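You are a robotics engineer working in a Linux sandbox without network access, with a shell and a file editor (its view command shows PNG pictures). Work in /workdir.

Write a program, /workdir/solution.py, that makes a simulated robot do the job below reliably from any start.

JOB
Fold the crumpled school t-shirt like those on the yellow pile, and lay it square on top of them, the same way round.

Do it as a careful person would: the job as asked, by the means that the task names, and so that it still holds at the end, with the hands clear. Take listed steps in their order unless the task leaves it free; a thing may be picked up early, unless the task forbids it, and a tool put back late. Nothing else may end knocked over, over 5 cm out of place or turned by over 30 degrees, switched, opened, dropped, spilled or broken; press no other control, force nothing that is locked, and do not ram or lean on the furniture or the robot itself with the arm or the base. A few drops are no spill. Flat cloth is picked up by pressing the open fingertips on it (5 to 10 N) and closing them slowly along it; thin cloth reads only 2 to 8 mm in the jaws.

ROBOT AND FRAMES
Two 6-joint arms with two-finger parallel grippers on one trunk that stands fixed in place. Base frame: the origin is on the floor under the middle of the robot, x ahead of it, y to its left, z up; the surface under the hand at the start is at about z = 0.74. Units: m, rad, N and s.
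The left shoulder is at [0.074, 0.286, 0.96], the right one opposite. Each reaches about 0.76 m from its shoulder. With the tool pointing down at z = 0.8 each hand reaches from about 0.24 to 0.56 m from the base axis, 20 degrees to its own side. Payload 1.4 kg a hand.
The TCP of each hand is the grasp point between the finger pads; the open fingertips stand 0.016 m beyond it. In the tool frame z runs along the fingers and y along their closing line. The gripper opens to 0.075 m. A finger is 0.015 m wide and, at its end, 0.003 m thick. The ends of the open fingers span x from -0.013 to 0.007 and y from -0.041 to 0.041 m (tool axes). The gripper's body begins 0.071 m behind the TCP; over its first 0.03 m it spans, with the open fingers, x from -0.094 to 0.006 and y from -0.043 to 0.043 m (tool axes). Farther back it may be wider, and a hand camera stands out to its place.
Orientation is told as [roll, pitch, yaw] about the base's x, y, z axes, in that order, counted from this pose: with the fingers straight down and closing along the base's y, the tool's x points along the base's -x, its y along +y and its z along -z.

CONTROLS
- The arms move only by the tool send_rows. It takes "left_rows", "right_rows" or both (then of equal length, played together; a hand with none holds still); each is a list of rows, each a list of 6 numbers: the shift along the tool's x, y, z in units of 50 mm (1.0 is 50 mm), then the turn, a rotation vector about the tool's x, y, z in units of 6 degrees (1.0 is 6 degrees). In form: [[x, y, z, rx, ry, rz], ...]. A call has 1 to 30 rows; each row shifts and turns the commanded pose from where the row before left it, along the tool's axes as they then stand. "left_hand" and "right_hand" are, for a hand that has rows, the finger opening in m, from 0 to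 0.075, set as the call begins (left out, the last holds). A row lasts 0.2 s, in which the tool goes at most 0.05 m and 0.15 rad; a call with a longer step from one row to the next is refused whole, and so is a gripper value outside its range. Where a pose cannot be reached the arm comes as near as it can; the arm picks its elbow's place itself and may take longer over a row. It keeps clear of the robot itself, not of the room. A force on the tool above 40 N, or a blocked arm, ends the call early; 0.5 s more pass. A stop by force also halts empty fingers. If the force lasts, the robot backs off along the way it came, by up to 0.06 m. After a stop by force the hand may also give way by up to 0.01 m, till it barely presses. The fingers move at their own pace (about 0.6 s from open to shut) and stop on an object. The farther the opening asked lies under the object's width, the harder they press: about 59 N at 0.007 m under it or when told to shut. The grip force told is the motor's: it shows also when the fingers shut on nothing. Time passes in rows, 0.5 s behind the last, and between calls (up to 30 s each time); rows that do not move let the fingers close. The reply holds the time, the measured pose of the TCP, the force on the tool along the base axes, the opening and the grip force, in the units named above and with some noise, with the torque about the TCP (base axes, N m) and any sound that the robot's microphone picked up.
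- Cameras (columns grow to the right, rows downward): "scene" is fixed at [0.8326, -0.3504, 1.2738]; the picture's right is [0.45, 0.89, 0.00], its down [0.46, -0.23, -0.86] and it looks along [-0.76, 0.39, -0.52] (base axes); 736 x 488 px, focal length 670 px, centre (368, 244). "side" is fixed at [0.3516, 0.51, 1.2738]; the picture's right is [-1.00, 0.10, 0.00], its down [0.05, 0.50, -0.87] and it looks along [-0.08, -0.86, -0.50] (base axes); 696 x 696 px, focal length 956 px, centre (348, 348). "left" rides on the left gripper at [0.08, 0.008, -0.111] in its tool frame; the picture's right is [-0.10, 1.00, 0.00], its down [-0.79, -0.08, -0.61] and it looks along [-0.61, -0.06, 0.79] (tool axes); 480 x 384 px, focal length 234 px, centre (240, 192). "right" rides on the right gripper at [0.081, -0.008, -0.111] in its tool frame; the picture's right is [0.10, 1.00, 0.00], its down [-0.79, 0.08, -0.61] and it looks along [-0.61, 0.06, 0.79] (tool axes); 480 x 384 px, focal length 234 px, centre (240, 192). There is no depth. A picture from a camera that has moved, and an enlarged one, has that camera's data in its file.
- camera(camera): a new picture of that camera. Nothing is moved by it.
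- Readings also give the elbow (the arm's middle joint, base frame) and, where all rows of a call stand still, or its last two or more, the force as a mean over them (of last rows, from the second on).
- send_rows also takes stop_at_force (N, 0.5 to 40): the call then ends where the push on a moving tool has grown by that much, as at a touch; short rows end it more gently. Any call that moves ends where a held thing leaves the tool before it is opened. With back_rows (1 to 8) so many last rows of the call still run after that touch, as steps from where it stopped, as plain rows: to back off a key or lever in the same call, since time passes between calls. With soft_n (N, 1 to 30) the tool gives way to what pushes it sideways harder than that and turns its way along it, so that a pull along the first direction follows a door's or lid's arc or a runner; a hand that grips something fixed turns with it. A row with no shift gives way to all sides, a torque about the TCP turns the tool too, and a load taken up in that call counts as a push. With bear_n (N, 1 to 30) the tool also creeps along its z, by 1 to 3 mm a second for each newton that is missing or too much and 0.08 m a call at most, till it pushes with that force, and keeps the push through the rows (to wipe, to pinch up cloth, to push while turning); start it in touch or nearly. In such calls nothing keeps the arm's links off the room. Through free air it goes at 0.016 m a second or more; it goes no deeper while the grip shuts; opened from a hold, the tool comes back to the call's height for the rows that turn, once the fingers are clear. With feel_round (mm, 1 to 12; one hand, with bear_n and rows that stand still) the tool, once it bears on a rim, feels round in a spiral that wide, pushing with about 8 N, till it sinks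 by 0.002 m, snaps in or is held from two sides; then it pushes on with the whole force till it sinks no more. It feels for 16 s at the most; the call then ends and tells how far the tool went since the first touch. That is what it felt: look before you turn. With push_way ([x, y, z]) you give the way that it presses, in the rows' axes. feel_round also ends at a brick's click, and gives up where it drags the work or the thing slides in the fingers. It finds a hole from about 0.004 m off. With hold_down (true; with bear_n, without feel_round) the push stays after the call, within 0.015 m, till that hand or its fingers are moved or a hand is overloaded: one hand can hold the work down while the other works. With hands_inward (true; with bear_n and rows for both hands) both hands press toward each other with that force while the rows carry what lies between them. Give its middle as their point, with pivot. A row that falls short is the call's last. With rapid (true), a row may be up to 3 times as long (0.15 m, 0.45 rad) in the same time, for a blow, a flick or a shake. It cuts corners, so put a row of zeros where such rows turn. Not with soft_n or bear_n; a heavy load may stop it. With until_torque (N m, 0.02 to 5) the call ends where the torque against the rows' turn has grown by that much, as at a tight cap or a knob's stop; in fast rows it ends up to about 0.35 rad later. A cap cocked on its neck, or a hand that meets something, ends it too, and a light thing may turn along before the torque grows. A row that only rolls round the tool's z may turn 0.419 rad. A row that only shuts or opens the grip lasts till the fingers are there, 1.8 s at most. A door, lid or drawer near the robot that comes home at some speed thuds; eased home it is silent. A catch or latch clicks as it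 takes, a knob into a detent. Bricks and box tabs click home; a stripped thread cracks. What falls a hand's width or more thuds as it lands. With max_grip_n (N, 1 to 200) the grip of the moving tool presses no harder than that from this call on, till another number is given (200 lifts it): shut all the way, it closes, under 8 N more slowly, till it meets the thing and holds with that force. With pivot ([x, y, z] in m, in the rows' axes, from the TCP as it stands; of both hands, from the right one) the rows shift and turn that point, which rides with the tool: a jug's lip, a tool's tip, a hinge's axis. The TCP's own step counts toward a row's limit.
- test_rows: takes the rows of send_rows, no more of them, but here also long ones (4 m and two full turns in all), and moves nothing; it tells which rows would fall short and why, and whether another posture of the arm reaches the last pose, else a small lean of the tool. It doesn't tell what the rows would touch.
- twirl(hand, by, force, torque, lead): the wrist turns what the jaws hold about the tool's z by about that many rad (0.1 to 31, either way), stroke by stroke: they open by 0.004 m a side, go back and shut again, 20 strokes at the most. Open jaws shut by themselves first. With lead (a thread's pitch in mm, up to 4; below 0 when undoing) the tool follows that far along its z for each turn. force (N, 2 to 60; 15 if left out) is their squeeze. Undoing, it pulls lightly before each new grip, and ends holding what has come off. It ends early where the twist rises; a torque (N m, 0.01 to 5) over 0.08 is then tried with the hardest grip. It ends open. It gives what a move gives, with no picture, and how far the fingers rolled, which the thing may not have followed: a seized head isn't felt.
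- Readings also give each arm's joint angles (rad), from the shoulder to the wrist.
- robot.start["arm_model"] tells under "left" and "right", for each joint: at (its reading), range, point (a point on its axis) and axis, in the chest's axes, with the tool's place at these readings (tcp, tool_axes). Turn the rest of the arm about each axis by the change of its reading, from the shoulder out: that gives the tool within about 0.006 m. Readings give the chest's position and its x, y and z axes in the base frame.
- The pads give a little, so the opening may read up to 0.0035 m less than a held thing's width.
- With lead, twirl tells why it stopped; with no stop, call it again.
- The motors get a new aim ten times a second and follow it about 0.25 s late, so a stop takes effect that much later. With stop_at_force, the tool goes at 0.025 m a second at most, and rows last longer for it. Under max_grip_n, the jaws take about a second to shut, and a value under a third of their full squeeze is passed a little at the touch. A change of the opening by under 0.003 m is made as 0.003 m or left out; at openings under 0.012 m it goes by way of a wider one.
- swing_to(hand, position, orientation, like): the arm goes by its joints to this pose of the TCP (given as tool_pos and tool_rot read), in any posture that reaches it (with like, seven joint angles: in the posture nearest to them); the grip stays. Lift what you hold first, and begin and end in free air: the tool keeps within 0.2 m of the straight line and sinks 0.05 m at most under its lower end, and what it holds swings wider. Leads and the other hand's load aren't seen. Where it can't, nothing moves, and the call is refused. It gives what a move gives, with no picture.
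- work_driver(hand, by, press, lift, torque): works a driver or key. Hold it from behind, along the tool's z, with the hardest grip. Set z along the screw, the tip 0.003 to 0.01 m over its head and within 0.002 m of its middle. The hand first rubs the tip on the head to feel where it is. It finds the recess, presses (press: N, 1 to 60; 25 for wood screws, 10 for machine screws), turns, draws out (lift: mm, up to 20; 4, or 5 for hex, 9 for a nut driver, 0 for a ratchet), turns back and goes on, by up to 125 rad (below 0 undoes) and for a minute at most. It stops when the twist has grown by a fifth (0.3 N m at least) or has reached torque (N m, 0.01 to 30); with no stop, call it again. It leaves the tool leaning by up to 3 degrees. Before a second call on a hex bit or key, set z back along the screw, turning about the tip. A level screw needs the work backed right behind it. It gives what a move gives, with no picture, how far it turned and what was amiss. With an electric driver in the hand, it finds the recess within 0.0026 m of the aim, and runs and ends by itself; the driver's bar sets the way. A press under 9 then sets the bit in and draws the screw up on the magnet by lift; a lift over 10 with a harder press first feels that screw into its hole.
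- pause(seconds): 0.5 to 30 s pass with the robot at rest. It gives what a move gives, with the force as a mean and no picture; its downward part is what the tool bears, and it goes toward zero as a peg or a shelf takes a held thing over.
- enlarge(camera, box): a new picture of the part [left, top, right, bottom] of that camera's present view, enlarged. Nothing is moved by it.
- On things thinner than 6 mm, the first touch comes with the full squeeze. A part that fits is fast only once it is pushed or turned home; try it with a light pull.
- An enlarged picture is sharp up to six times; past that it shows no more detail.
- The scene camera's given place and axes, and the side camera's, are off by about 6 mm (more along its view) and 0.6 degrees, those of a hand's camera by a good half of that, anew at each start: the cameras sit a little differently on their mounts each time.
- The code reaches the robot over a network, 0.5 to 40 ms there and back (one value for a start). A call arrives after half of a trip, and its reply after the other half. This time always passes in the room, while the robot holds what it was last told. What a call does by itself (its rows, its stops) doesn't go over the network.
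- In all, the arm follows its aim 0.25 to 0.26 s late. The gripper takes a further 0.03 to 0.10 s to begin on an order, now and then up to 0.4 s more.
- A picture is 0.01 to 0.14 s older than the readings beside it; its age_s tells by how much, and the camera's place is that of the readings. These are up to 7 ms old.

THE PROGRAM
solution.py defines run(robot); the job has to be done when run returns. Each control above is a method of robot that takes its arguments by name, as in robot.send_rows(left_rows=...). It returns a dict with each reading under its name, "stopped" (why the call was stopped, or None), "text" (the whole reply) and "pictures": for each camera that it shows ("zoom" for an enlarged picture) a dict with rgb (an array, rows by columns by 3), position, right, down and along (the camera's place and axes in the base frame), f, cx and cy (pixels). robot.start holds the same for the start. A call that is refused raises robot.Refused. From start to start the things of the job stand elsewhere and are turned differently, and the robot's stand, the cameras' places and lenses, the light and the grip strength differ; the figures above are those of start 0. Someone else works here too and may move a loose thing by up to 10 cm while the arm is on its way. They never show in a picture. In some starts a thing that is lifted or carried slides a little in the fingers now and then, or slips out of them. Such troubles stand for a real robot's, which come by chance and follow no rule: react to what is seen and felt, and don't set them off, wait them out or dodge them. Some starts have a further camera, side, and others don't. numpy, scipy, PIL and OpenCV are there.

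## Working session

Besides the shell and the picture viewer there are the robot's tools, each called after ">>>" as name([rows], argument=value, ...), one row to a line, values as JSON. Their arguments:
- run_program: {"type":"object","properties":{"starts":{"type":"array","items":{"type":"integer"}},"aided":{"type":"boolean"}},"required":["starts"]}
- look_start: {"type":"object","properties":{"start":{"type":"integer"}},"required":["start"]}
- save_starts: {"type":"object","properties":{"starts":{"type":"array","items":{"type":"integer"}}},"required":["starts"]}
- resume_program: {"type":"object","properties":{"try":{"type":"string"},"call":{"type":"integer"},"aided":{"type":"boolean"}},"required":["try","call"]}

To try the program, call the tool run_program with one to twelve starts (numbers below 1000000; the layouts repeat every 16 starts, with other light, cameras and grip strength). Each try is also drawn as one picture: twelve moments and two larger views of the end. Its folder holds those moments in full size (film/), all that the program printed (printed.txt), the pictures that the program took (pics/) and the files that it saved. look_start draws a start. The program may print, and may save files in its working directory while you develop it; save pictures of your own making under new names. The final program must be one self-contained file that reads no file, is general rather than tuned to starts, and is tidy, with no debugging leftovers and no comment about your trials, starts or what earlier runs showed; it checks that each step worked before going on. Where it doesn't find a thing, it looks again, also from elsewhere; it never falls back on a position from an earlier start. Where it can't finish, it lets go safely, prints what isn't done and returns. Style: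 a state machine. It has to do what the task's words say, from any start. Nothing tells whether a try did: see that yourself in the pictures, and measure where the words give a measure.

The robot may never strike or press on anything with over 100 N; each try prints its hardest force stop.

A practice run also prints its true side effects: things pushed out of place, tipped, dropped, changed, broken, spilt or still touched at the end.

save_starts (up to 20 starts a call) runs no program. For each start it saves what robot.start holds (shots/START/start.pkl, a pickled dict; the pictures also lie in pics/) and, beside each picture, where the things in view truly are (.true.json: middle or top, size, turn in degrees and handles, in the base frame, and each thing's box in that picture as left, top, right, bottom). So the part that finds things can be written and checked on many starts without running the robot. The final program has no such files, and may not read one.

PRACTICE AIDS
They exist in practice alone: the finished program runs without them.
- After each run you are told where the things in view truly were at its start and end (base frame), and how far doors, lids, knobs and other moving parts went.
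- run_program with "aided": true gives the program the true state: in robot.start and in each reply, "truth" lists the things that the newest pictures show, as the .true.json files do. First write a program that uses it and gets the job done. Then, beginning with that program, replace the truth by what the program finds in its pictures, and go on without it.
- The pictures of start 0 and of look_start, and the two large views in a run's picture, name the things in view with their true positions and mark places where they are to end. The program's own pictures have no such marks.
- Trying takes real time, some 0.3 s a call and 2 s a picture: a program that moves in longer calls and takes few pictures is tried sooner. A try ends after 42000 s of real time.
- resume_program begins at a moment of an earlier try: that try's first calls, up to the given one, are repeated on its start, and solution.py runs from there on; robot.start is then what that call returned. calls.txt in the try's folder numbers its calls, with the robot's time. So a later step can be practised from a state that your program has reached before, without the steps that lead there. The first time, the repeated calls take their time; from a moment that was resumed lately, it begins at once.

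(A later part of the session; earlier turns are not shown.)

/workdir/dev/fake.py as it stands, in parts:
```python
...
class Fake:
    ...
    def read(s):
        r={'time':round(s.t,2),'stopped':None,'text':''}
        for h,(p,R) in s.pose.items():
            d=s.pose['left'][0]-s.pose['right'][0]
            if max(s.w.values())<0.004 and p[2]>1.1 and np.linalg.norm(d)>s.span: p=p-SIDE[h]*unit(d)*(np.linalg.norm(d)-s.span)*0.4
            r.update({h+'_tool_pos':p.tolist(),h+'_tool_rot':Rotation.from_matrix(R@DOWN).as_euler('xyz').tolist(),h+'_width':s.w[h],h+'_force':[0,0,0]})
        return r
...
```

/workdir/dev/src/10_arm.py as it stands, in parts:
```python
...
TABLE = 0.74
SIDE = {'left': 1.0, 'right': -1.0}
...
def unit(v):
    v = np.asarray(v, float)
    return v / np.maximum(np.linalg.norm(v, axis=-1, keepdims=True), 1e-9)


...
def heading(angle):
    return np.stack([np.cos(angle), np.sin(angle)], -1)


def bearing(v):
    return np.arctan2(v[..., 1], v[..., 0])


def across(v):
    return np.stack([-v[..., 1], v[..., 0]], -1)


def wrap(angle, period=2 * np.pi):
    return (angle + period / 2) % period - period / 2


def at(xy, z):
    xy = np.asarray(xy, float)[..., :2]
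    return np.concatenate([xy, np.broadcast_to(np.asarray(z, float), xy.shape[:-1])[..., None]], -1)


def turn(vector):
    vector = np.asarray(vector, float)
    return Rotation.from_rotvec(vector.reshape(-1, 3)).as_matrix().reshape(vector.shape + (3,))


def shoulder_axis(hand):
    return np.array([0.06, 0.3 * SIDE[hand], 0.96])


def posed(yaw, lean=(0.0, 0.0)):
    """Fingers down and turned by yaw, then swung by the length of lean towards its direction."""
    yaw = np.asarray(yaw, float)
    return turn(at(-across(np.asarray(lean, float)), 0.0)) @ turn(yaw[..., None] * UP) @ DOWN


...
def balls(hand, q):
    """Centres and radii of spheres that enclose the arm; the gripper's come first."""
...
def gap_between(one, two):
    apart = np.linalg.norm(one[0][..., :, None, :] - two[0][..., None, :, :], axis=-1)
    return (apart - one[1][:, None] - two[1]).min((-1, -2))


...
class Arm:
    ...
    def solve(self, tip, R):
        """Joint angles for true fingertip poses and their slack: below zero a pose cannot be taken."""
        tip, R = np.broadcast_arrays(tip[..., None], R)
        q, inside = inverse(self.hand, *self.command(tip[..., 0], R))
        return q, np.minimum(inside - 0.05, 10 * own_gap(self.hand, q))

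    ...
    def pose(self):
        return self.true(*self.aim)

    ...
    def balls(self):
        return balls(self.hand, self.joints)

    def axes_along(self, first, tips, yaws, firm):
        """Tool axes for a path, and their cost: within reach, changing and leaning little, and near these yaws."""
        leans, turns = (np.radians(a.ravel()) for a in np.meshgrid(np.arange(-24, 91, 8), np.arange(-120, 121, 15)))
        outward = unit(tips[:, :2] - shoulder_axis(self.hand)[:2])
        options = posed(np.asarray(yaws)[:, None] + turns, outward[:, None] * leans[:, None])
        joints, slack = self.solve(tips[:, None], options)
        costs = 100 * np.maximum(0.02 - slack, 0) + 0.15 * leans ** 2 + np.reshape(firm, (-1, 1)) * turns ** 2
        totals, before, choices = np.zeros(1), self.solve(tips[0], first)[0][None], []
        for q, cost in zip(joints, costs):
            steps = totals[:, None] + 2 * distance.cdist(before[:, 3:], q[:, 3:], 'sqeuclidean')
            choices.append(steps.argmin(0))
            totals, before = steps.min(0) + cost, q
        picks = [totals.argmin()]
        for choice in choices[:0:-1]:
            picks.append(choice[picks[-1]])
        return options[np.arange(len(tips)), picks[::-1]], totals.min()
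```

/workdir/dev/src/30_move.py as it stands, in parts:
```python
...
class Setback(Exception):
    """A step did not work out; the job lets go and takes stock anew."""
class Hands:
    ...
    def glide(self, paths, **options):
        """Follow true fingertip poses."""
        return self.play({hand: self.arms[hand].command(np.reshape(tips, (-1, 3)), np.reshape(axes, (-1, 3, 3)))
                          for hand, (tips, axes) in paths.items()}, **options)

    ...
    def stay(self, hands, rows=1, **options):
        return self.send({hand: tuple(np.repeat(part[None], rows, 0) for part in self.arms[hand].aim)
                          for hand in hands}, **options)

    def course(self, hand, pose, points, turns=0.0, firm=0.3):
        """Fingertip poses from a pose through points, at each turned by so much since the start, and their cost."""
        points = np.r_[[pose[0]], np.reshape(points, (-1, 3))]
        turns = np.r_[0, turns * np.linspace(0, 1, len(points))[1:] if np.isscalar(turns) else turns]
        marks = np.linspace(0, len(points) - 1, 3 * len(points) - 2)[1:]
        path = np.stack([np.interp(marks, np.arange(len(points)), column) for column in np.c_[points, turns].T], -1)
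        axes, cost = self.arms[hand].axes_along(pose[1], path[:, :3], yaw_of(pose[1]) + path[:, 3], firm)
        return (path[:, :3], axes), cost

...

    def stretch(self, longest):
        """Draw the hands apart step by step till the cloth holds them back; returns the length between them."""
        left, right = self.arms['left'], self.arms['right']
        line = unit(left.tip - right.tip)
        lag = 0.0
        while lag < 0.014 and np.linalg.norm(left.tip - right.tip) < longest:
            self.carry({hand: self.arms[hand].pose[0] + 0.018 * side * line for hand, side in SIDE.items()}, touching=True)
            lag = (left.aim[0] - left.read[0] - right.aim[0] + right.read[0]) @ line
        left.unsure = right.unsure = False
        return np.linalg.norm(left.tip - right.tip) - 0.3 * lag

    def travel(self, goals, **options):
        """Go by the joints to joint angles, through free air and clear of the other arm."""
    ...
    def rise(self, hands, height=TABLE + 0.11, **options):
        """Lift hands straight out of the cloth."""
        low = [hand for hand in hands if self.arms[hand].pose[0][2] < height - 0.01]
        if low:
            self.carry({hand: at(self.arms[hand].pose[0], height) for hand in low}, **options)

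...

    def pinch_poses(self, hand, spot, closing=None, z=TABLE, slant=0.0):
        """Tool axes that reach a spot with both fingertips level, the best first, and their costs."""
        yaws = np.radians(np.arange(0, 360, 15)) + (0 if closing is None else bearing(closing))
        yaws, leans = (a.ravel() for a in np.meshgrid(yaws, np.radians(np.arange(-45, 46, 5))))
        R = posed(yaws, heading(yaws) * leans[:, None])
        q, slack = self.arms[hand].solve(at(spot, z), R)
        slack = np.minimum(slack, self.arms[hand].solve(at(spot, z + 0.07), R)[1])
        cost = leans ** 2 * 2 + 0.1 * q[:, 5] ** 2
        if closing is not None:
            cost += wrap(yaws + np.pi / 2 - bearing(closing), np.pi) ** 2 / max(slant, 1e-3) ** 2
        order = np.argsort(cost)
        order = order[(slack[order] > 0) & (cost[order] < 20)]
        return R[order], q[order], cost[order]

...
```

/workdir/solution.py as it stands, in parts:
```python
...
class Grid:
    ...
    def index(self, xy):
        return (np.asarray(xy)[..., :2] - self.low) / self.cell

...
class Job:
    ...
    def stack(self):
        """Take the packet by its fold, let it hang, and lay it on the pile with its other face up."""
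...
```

View /tmp/v1.png

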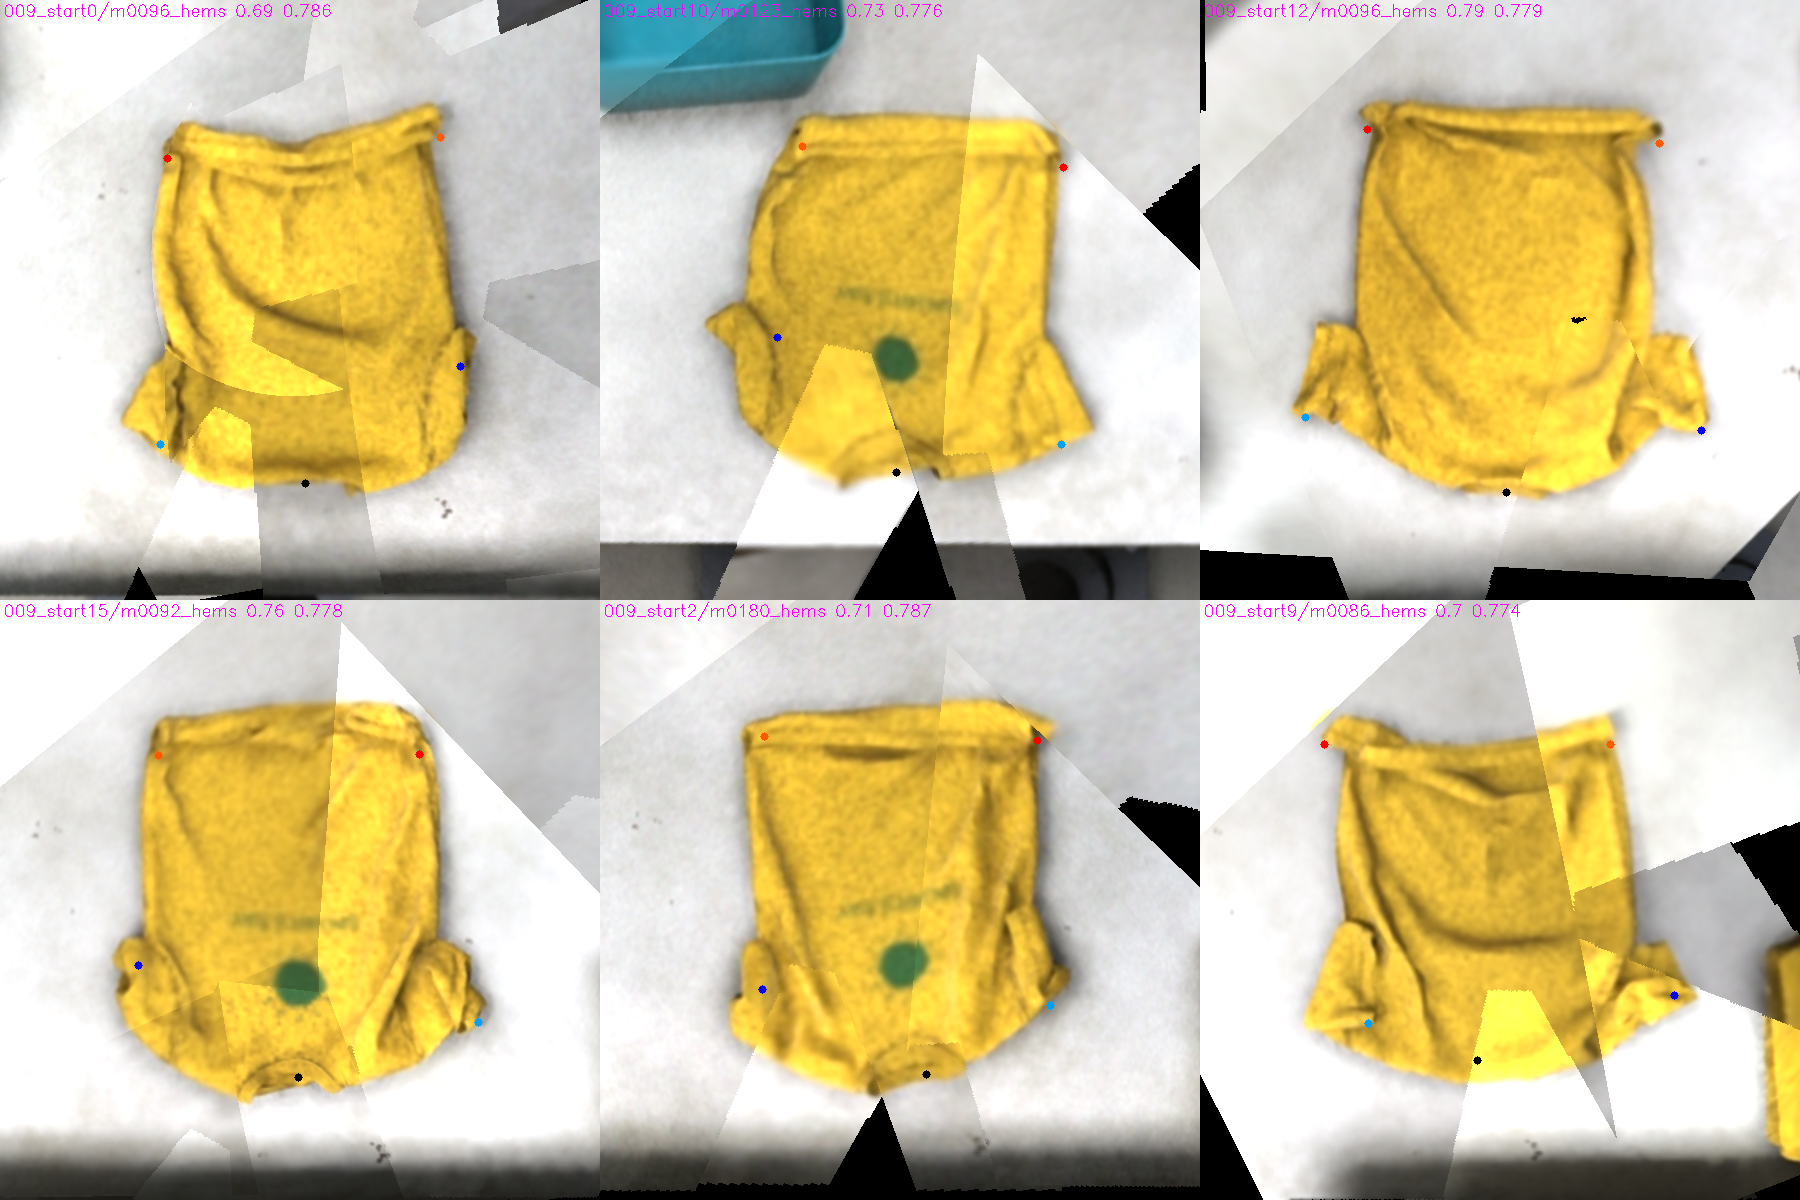

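View /tmp/v.png

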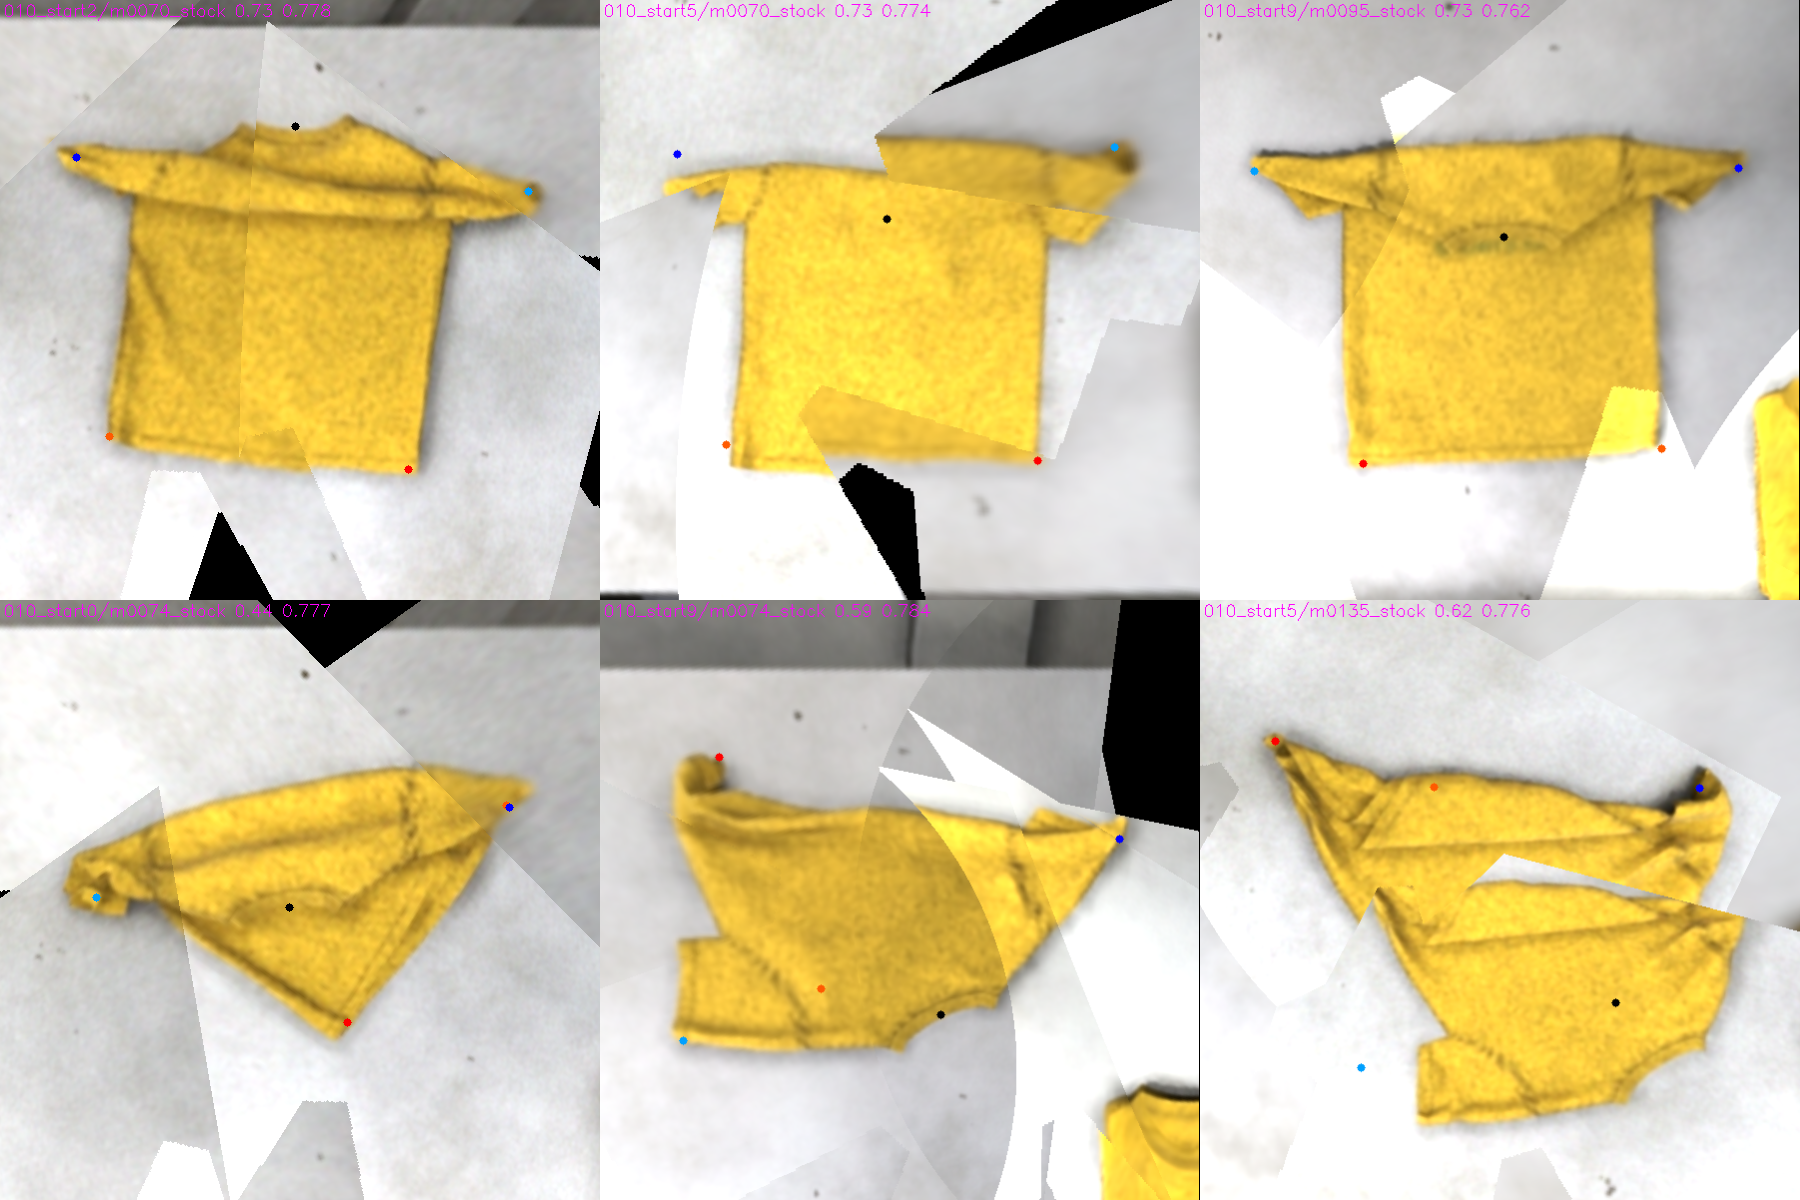

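```bash
cd /workdir; sed -n 28,110p runs/010_start2/log.txt | cut -c1-250; ls runs/010_start2 | head -50
```

```text
[41 47s 441] trail truth [[0.553, -0.255, 0.889], [0.566, -0.265, 0.92], [0.578, -0.293, 0.947], [0.446, -0.102, 0.757]] [0.583, -0.154, 0.764] 0.22 0.961
   42 48.5s dt1.1 real16 r n1 tip[ 0.554 -0.279  0.938] lag[ 0.  7. -2.] F[3.8, -0.7, 0.0] w0.0301 ['right_hand'] 
   43 51.5s dt3.0 real15 l n12 tip[0.302 0.337 0.982] lag[3. 3. 1.] F[3.3, 1.0, 0.7] w0.075 ['rapid'] 
   44 54.0s dt2.5 real4 r n10 tip[ 0.452 -0.115  0.81 ] lag[ 3.  9. -0.] F[3.4, 2.6, 0.0] w0.0401 ['rapid', 'right_hand'] 
   45 55.2s dt1.2 real10 r n3 tip[ 0.449 -0.124  0.745] lag[-0.  0. -0.] F[-0.8, -0.2, 2.3] w0.0401 [] 
   46 56.1s dt0.9 real15 r n2 tip[ 0.449 -0.124  0.743] lag[-0. -0. -2.] F[-2.7, 0.3, 6.3] w0.0399 ['bear_n', 'push_way'] 
   47 58.0s dt1.9 real50 r n1 tip[ 0.453 -0.125  0.743] lag[ 3. -1. -2.] F[0.9, 2.1, 8.1] w0.0043 ['bear_n', 'push_way', 'right_hand'] 
[47 58s 551] STATE trail
   48 62.3s dt4.3 real112 r n17 tip[0.286 0.12  1.299] lag[-3. -1. -1.] F[-0.9, -3.6, -5.5] w0.0037 [] 
   51 65.5s dt3.2 real77 r n13 tip[ 0.568 -0.288  0.945] lag[14.  3.  5.] F[-4.3, 0.2, 0.3] w0.0036 [] 
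   52 68.8s dt3.3 real51 l n13 tip[0.342 0.014 1.172] lag[ 4.  5. -1.] F[-1.0, 1.3, -3.3] w0.075 ['rapid', 'left_hand'] 
[53 69s 801] trail right [ 0.408 -0.064] [ 0.54  -0.841] tip [0.004 0.054]
[53 69s 801] trail truth [[0.45, -0.152, 0.762], [0.436, -0.039, 0.748], [0.462, -0.034, 0.752], [0.558, -0.272, 0.952]] [0.594, -0.227, 0.783] 0.3 0.965
   54 70.8s dt2.0 real27 l n6 tip[ 0.454 -0.039  0.812] lag[-1. -1.  2.] F[3.8, -3.5, -1.0] w0.0399 ['rapid', 'left_hand'] 
   55 72.0s dt1.2 real24 l n3 tip[ 0.455 -0.039  0.744] lag[-1. -1. -1.] F[0.6, -2.0, 1.2] w0.0399 [] 
   56 72.9s dt0.9 real31 l n2 tip[ 0.455 -0.039  0.743] lag[-1. -1. -2.] F[-0.7, 0.4, 6.5] w0.0399 ['bear_n', 'push_way'] 
   57 78.4s dt5.5 real159 l n1 tip[ 0.46  -0.041  0.742] lag[ 4. -3. -2.] F[-0.5, -0.2, 8.8] w0.0036 ['bear_n', 'push_way', 'left_hand'] 
[57 78s 1041] STATE spread
   58 82.2s dt3.8 real70 l n15 tip[0.33  0.261 1.217] lag[ 0. -3. -3.] F[0.6, 1.0, 1.6] w0.0036 | r n15 tip[ 0.274 -0.067  1.219] lag[ 2.  1. -1.] F[-0.8, -1.4, -3.4] w0.0036 [] 
   59 83.1s dt0.9 real17 l n1 tip[0.333 0.28  1.219] lag[-0.  1.  2.] F[0.2, -2.3, 2.3] w0.0036 | r n1 tip[ 0.27  -0.083  1.221] lag[1. 2. 1.] F[0.8, 0.7, 1.6] w0.0036 [] 
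   60 83.9s dt0.8 real14 l n1 tip[0.337 0.296 1.219] lag[ 1. -1.  2.] F[0.4, -0.9, 2.2] w0.0036 | r n1 tip[ 0.268 -0.1    1.221] lag[2. 3. 1.] F[-0.1, 1.8, -1.4] w0.0036 [] 
   61 84.7s dt0.8 real12 l n1 tip[0.34  0.31  1.218] lag[ 1. -5.  2.] F[0.8, -2.1, 2.6] w0.0036 | r n1 tip[ 0.265 -0.115  1.222] lag[2. 6. 2.] F[0.4, 0.4, -1.7] w0.0036 [] 
   62 85.5s dt0.8 real13 l n1 tip[0.343 0.324 1.22 ] lag[ 1. -8.  3.] F[-1.5, -4.0, -2.0] w0.0036 | r n1 tip[ 0.263 -0.127  1.224] lag[ 4. 12.  4.] F[0.1, 5.1, 4.1] w0.0036 [] 
[64 86s 1171] spread 0.451 [0.468 0.056] [ 0.985 -0.174]
   65 90.4s dt4.9 real102 l n19 tip[0.728 0.232 0.772] lag[14. -6. 18.] F[-9.8, 1.4, 1.6] w0.0036 | r n19 tip[ 0.649 -0.192  0.764] lag[13.  8.  8.] F[-1.3, 0.3, 1.3] w0.0034 [] 
   66 91.3s dt0.9 real19 l n1 tip[0.729 0.234 0.767] lag[ 9. -3.  6.] F[-10.3, 1.1, 1.1] w0.0304 | r n1 tip[ 0.648 -0.196  0.763] lag[6. 1. 4.] F[-3.7, -1.6, -0.4] w0.0304 ['left_hand', 'right_hand'] 
   67 92.7s dt1.4 real21 l n4 tip[0.719 0.236 0.852] lag[-0. -1.  1.] F[7.0, -1.4, -0.1] w0.0304 | r n4 tip[ 0.643 -0.198  0.852] lag[ 2. -1.  2.] F[7.8, 1.8, 0.8] w0.0304 [] 
   68 95.3s dt2.6 real10 l n9 tip[0.38  0.173 1.194] lag[2. 1. 3.] F[1.5, -1.0, 1.8] w0.075 | r n9 tip[ 0.388 -0.032  1.18 ] lag[0. 2. 0.] F[1.0, 4.1, 3.4] w0.0745 ['rapid', 'left_hand', 'right_hand'] 
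[70 95s 1325] STATE take_stock
[70 95s 1325] stock 0.814 [0.4   0.047] [ 0.985 -0.174] badge 0.0
[70 95s 1325] stock truth [[0.393, -0.103, 0.742], [0.426, 0.196, 0.752], [0.705, 0.229, 0.748], [0.671, -0.223, 0.759]] [0.736, 0.01, 0.742] 0.73 0.778
[70 95s 1325] STATE take_side
[70 95s 1325] sides up False [(7.58, 1, 'left'), (inf, 1, 'right'), (inf, -1, 'left'), (4.21, -1, 'right')]
[70 95s 1325] side truth [[0.393, -0.103, 0.742], [0.426, 0.196, 0.752], [0.705, 0.229, 0.748], [0.671, -0.223, 0.759]] [0.736, 0.01, 0.742] 0.73 0.778
[70 95s 1325] travel conflict [ 0.031  0.013 -0.005 -0.018 -0.025 -0.026 -0.026 -0.032 -0.033 -0.029 -0.022 -0.012  0.     0.012  0.026  0.036]
   71 98.8s dt3.5 real7 l n11 tip[0.297 0.333 0.979] lag[-1. -0. -2.] F[2.7, 0.1, 2.2] w0.075 | r n11 tip[ 0.301 -0.338  0.981] lag[ 1. -1. -1.] F[2.8, 0.0, 2.6] w0.0745 ['rapid'] 
   72 100.9s dt2.1 real6 l n8 tip[ 0.404 -0.1    0.815] lag[ 1. -3.  5.] F[-4.8, 5.6, 0.6] w0.0399 ['rapid', 'left_hand'] 
   73 103.1s dt2.2 real5 r n7 tip[ 0.669 -0.216  0.811] lag[2. 4. 1.] F[4.1, 1.2, -2.3] w0.0394 ['rapid', 'right_hand'] 
   74 104.3s dt1.2 real15 l n3 tip[ 0.404 -0.099  0.746] lag[-0. -1.  1.] F[1.0, -0.5, 1.8] w0.0399 | r n3 tip[ 0.672 -0.22   0.75 ] lag[5. 0. 5.] F[6.6, 2.4, 2.5] w0.0394 [] 
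   75 105.3s dt1.0 real15 l n2 tip[ 0.403 -0.101  0.745] lag[-0. -3. -0.] F[1.8, -1.2, 5.4] w0.0399 ['bear_n', 'push_way'] 
   76 110.8s dt5.5 real99 l n1 tip[ 0.406 -0.106  0.743] lag[ 2. -8. -1.] F[-0.1, 2.7, 8.6] w0.0041 ['bear_n', 'push_way', 'left_hand'] 
   77 111.8s dt1.0 real17 r n2 tip[ 0.673 -0.22   0.748] lag[ 7. -0.  3.] F[0.1, 1.1, 5.8] w0.0394 ['bear_n', 'push_way'] 
   78 113.1s dt1.3 real30 r n1 tip[ 0.677 -0.219  0.748] lag[10.  1.  3.] F[-0.9, 0.7, 7.5] w0.0031 ['bear_n', 'push_way', 'right_hand'] 
[78 113s 1521] STATE lay_side
[78 113s 1521] side site right False [ 0.516 -0.004] [ 0.985 -0.174] 0.12
   79 118.0s dt4.9 real108 l n20 tip[0.327 0.2   1.181] lag[-1.  1. -5.] F[0.7, 0.7, -3.1] w0.0037 | r n20 tip[ 0.28  -0.074  1.26 ] lag[ 0.  1. -9.] F[1.7, 0.9, 3.2] w0.0029 [] 
   80 118.9s dt0.9 real19 l n1 tip[0.33  0.215 1.176] lag[-0. -3. -0.] F[0.8, -2.1, 3.2] w0.0037 | r n1 tip[ 0.277 -0.091  1.265] lag[-0.  1. -1.] F[2.1, 0.8, 2.6] w0.0029 [] 
   81 119.8s dt0.9 real21 l n1 tip[0.33  0.225 1.173] lag[-2. -9.  2.] F[0.9, -3.4, 4.6] w0.0037 | r n1 tip[ 0.274 -0.105  1.27 ] lag[-0.  3. -0.] F[1.5, 5.1, 1.9] w0.0029 [] 
   82 120.6s dt0.8 real18 l n1 tip[0.331 0.231 1.171] lag[ -5. -19.   4.] F[-0.3, -8.5, 4.3] w0.0039 | r n1 tip[ 0.271 -0.121  1.275] lag[-1.  4. -0.] F[1.7, 8.3, -0.6] w0.0029 [] 
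[82 121s 1687] side span 0.365
   85 126.0s dt5.4 real119 l n23 tip[0.724 0.158 0.79 ] lag[ 26. -11.  41.] F[-4.5, 2.4, 23.7] w0.0037 | r n23 tip[ 0.606 -0.157  0.767] lag[7. 9. 7.] F[-1.1, 0.0, -0.1] w0.0027 [] 
   86 127.0s dt1.0 real20 l n1 tip[0.707 0.161 0.759] lag[ 0. -3. -7.] F[-8.0, 0.6, 2.9] w0.0298 | r n1 tip[ 0.606 -0.158  0.767] lag[4. 4. 4.] F[-0.8, 0.1, 0.3] w0.0298 ['left_hand', 'right_hand'] 
   87 128.0s dt1.0 real16 l n2 tip[0.699 0.167 0.825] lag[ -7.   1. -25.] F[8.2, -0.8, -1.9] w0.0298 | r n2 tip[ 0.602 -0.159  0.85 ] lag[0. 3. 0.] F[-3.4, -1.9, -0.3] w0.0298 [] 
   88 128.8s dt0.8 real10 l n1 tip[0.704 0.166 0.86 ] lag[ 5. -0. 10.] F[3.0, -0.3, 1.9] w0.0298 [] 
   89 131.9s dt3.1 real7 l n12 tip[0.344 0.135 1.156] lag[-3.  1.  4.] F[2.1, -1.7, 0.7] w0.0746 | r n12 tip[ 0.37  -0.048  1.173] lag[ 2. -2.  2.] F[-0.8, 0.6, -1.8] w0.0746 ['rapid', 'left_hand', 'right_hand'] 
[91 132s 1867] STATE check_side
[91 132s 1867] check [0.624 0.222] [-0.117 -0.993] up True misses [  1.  -0.   2.   4.   3.   1.   3.   2.   1.   2.   3.  10.   4.  -1.   1.  -2.  -2.  -2.  -2.  -3.  -3.  -5.  -2.   2. -10. -10.   9.  29.  40.  50.  63.  67.  74.  56.  39.  26.  18
[91 132s 1867] laid truth [[0.678, 0.167, 0.746], [0.482, 0.237, 0.744], [0.445, -0.039, 0.741], [0.588, -0.149, 0.771]] [0.543, -0.118, 0.742] 0.65 0.79
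[91 132s 1867] STATE take_side
[91 132s 1867] sides up True [(inf, 1, 'left'), (6.71, 1, 'right'), (inf, -1, 'left'), (0.43, -1, 'right')]
[91 132s 1867] side truth [[0.678, 0.167, 0.746], [0.482, 0.237, 0.744], [0.445, -0.039, 0.741], [0.588, -0.149, 0.771]] [0.543, -0.118, 0.742] 0.65 0.79
   92 134.7s dt2.8 real6 l n7 tip[0.486 0.222 0.814] lag[3. 3. 4.] F[2.6, 0.0, -0.1] w0.0396 | r n7 tip[ 0.427 -0.087  0.812] lag[4. 1. 2.] F[-6.2, -3.0, -0.5] w0.0398 ['rapid', 'left_hand', 'right_hand'] 
   93 135.8s dt1.1 real11 l n3 tip[0.486 0.221 0.745] lag[3. 2. 0.] F[-5.1, 0.9, 1.4] w0.0396 | r n3 tip[ 0.423 -0.087  0.746] lag[0. 2. 1.] F[-1.5, -1.9, 2.9] w0.0398 [] 
   94 136.8s dt1.0 real19 l n2 tip[0.486 0.22  0.741] lag[ 3.  1. -4.] F[0.5, 0.5, 2.4] w0.0396 ['bear_n', 'push_way'] 
   95 142.3s dt5.5 real123 l n1 tip[0.489 0.222 0.739] lag[ 6.  4. -5.] F[-1.4, 0.3, 9.4] w0.0029 ['bear_n', 'push_way', 'left_hand'] 
   96 143.3s dt1.0 real20 r n2 tip[ 0.423 -0.087  0.744] lag[ 0.  1. -1.] F[-3.5, -1.7, 6.7] w0.0398 ['bear_n', 'push_way'] 
   97 148.8s dt5.5 real128 r n1 tip[ 0.422 -0.085  0.744] lag[-1.  3. -1.] F[-1.3, -0.1, 7.9] w0.0041 ['bear_n', 'push_way', 'right_hand'] 
[97 149s 2176] STATE lay_side
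[97 149s 2176] side site right True [ 0.516 -0.004] [ 0.985 -0.174] 0.07
   98 152.3s dt3.5 real66 l n13 tip[0.331 0.198 1.185] lag[ 2. -1. -1.] F[-1.0, -0.6, -2.6] w0.0027 | r n13 tip[ 0.279 -0.075  1.268] lag[-1. -0. -2.] F[0.4, -1.3, -5.0] w0.0037 [] 
   99 153.1s dt0.8 real14 l n1 tip[0.331 0.215 1.18 ] lag[-2. -0.  0.] F[1.4, 0.3, 3.6] w0.0027 | r n1 tip[ 0.276 -0.092  1.272] lag[-0.  1. -0.] F[-0.6, 1.4, -3.1] w0.0037 [] 
   100 154.3s dt1.2 real19 l n3 tip[0.336 0.231 1.175] lag[-1. -1.  1.] F[-2.0, -0.7, -3.4] w0.0027 | r n3 tip[ 0.272 -0.106  1.279] lag[-1.  3.  1.] F[0.0, 2.5, 2.1] w0.0037 [] 
   101 155.3s dt1.0 real17 l n2 tip[0.34  0.238 1.171] lag[ -0. -10.   2.] F[-1.8, -5.2, -2.0] w0.0027 | r n2 tip[ 0.266 -0.122  1.283] lag[-3.  4.  0.] F[1.4, 5.3, 1.8] w0.0036 [] 
[101 155s 2293] side span 0.38
   104 161.6s dt6.3 real94 l n27 tip[0.564 0.191 0.753] lag[-0. -1. -1.] F[4.6, -1.1, -0.7] w0.0027 | r n27 tip[ 0.435 -0.126  0.756] lag[ 2. 10.  2.] F[-4.1, -1.3, 1.1] w0.0036 [] 
   105 163.2s dt1.6 real27 l n1 tip[0.565 0.192 0.753] lag[-0. -0. -1.] F[0.4, -0.2, -1.8] w0.0298 | r n1 tip[ 0.436 -0.125  0.757] lag[2. 7. 2.] F[0.9, -0.3, 0.0] w0.0296 ['left_hand', 'right_hand'] 
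   106 164.4s dt1.2 real16 l n3 tip[0.566 0.194 0.852] lag[2. 2. 2.] F[-2.7, 1.4, -1.7] w0.0298 | r n3 tip[ 0.433 -0.131  0.849] lag[-1.  2. -1.] F[-2.7, 0.3, -2.0] w0.0296 [] 
   107 166.7s dt2.3 real6 l n8 tip[0.348 0.128 1.152] lag[ 2. -6.  0.] F[-0.1, -1.2, 1.7] w0.075 | r n8 tip[ 0.416 -0.091  1.04 ] lag[-1.  1.  0.] F[0.4, 0.2, -0.7] w0.075 ['rapid', 'left_hand', 'right_hand'] 
[109 167s 2442] STATE check_side
[109 167s 2442] check [0.57  0.188] [ 0.26  -0.966] up False misses [ 19.   8.  -4. -14.  -8.  10.  11.  12.  13.  14.  12.  18.   9.   6.   4.  -0.  -5.  -7.  -9. -10. -11. -13. -15. -27. -35. -25.  -9.   3.   9.   4.   2.   3.  14.   7.   3.   1.  
[109 167s 2442] laid truth [[0.464, 0.137, 0.742], [0.561, 0.21, 0.742], [0.497, -0.148, 0.753], [0.431, -0.19, 0.75]] [0.552, -0.147, 0.756] 0.47 0.78
[109 167s 2442] STATE fold_side
[109 167s 2442] first fold at nan second nan
calls.txt
film
film.png
log.txt
m0027_pile.pkl
m0027_pile.png
m0027_survey.pkl
m0027_survey.png
m0030_heap.pkl
m0030_heap.png
m0041_trail.pkl
m0041_trail.png
m0053_trail.pkl
m0053_trail.png
m0070_side.pkl
m0070_side.png
m0070_stock.pkl
m0070_stock.png
m0091_laid.pkl
m0091_laid.png
m0091_side.pkl
m0091_side.png
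m0109_laid.pkl
m0109_laid.png
pics
printed.txt
s0037_hang_scene.jpg
s0038_hang_side.jpg
s0049_hang_scene.jpg
s0050_hang_side.jpg
s0063_spread_scene.jpg
s0064_spread_side.jpg
s0083_side_scene.jpg
s0084_side_side.jpg
s0102_side_scene.jpg
s0103_side_side.jpg
solution.py
state_0027_take_tip.key
state_0027_take_tip.pkl
state_0035_trail.key
state_0035_trail.pkl
state_0047_trail.key
state_0047_trail.pkl
state_0057_spread.key
state_0057_spread.pkl
state_0070_take_side.key
state_0070_take_side.pkl
state_0070_take_stock.key
state_0070_take_stock.pkl
state_0078_lay_side.key
```

```bash
cd /workdir; cp -r dev/src dev/src_v2
python - <<'E'
import re
p='/workdir/dev/src/10_arm.py'; s=open(p).read()
old=s[s.index('    def axes_along('):]
new='''    def axes_along(self, first, tips, yaws, tilts, firm):
        """Tool axes for a path, and their cost: within reach, changing little, and near these yaws and tilts."""
        leans, turns = (np.radians(a.ravel()) for a in np.meshgrid(np.arange(-24, 91, 8), np.arange(-120, 121, 15)))
        outward = unit(tips[:, :2] - shoulder_axis(self.hand)[:2])
        options = posed(yaws[:, None] + turns, tilts[:, None] + outward[:, None] * leans[:, None])
        joints, slack = self.solve(tips[:, None], options)
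        costs = 100 * np.maximum(0.02 - slack, 0) + 0.15 * leans ** 2 + firm * turns ** 2
        totals, before, choices = np.zeros(1), self.solve(tips[0], first)[0][None], []
        for q, cost in zip(joints, costs):
            steps = totals[:, None] + distance.cdist(before[:, 3:], q[:, 3:], 'sqeuclidean')
            choices.append(steps.argmin(0))
            totals, before = steps.min(0) + cost, q
        picks = [totals.argmin()]
        for choice in choices[:0:-1]:
            picks.append(choice[picks[-1]])
        return options[np.arange(len(tips)), picks[::-1]], totals.min()
'''
open(p,'w').write(s.replace(old,new))
p='/workdir/dev/src/30_move.py'; s=open(p).read()
old=s[s.index('    def course('):s.index('    def stretch(')]
new='''    def course(self, hand, pose, points, turns=0.0, tilts=(0.0, 0.0), firm=0.3):
        """Fingertip poses from a pose through points, and their cost; the tool is to turn and tilt as given."""
        points = np.r_[[pose[0]], np.reshape(points, (-1, 3))]
        shares = np.linspace(0, 1, len(points))[1:]
        yaw, tilt = yaw_and_lean(pose[1])
        turns = np.r_[0, turns * shares if np.isscalar(turns) else turns]
        tilts = np.r_[[tilt], np.broadcast_to(tilts, (len(shares), 2))]
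        marks = np.linspace(0, len(shares), 3 * len(shares) + 1)[1:]
        path = np.stack([np.interp(marks, np.arange(len(points)), column) for column in np.c_[points, turns, tilts].T], -1)
        axes, cost = self.arms[hand].axes_along(pose[1], path[:, :3], yaw + path[:, 3], path[:, 4:], firm)
        return (path[:, :3], axes), cost

    def carry(self, routes, turns=0.0, tilts=(0.0, 0.0), firm=0.3, **options):
        """Take the fingertips through points, turning and tilting the tools, and leaning them as the reach asks."""
        self.glide({hand: self.course(hand, self.arms[hand].pose, points, turns, tilts, firm)[0]
                    for hand, points in routes.items()}, **options)

'''
s=s.replace(old,new)
old=s[s.index('    def pinch_poses('):]
new='''    def pinch_poses(self, hand, spot, closing, slant=0.6, tilt=(0.0, 0.0), z=TABLE):
        """Tool axes that reach a spot with both fingertips level, the best first, their joint angles and costs."""
        yaws = np.radians(np.arange(0, 360, 15)) + bearing(closing)
        yaws, leans = (a.ravel() for a in np.meshgrid(yaws, np.radians(np.arange(-45, 46, 5))))
        leans = heading(yaws) * leans[:, None]
        R = posed(yaws, leans)
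        q, slack = self.arms[hand].solve(at(spot, z), R)
        slack = np.minimum(slack, self.arms[hand].solve(at(spot, z + 0.07), R)[1])
        askew = wrap(yaws + np.pi / 2 - bearing(closing), np.pi)
        cost = 2 * ((leans - tilt) ** 2).sum(1) + 0.1 * q[:, 5] ** 2 + (askew / slant) ** 2
        order = np.argsort(cost)
        order = order[(slack[order] > 0) & (cost[order] < 20)]
        return R[order], q[order], cost[order]

    def pinch_pair(self, grips, **wishes):
        """The best tool axes for both hands at their (spot, way inwards) with the arms apart, and the cost."""
        options = [[part[:60] for part in self.pinch_poses(hand, grips[hand][0], across(grips[hand][1]), **wishes)]
                   for hand in SIDE]
        (left, left_joints, left_costs), (right, right_joints, right_costs) = options
        if not len(left) or not len(right):
            return None, np.inf
        gaps = gap_between(balls('left', left_joints[:, None]), balls('right', right_joints[None]))
        costs = np.where(gaps > 0.012, left_costs[:, None] + right_costs + 20 * np.maximum(0.04 - gaps, 0), np.inf)
        i, j = np.unravel_index(costs.argmin(), costs.shape)
        return {'left': (grips['left'][0], left[i]), 'right': (grips['right'][0], right[j])}, costs[i, j]

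    def pinch(self, grasps, opening=0.04, force=6, z=TABLE, top=0.025):
        """Press open fingertips on the cloth at each (spot, axes) and close them along it."""
        self.rise(list(grasps), z + 0.07)
        above = {hand: self.arms[hand].solve(at(spot, z + 0.07), R)[0] for hand, (spot, R) in grasps.items()}
        self.travel(above, grip={hand: opening for hand in grasps})
        self.glide({hand: ([at(spot, z + top), at(spot, z + 0.005)], [R, R]) for hand, (spot, R) in grasps.items()},
                   step=0.025, touching=True)
        self.stay(grasps, 2, bear_n=force, touching=True)
        for hand in grasps:
            arm = self.arms[hand]
            arm.aim = at(arm.aim[0], arm.read[0][2] - 0.001 * force), arm.aim[1]
        self.stay(grasps, grip={hand: 0.0 for hand in grasps}, max_grip_n=50, touching=True)
        for hand in grasps:
            self.arms[hand].holding = self.arms[hand].width > 0.0008
        if not all(self.arms[hand].holding for hand in grasps):
            raise Setback('the fingers shut on nothing')


def yaw_and_lean(R):
    """The yaw and lean from which posed gives these tool axes."""
    lean = unit(R[:2, 2]) * np.arctan2(np.linalg.norm(R[:2, 2]), -R[2, 2])
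    return bearing(-(turn(at(across(lean), 0.0)) @ R)[:, 0]), lean
'''
s=s.replace(old,new)
open(p,'w').write(s)
E
grep -n "bear_n\|max_grip" runs/009_start0/solution.py | head; sed -n 50,60p runs/010_start2/calls.txt | cut -c1-200
```

```text
784:            self.stay([hand], 3, bear_n=force, push_way=way, touching=True)
785:            self.stay([hand], 3, grip={hand: 0.0}, bear_n=force, push_way=way, touching=True)
50 62.4 s camera
51 65.5 s send_rows
52 68.8 s send_rows
53 68.8 s camera
54 70.8 s send_rows
55 72.0 s send_rows
56 72.9 s send_rows
57 78.4 s send_rows
58 82.2 s send_rows
59 83.1 s send_rows
60 83.9 s send_rows
```

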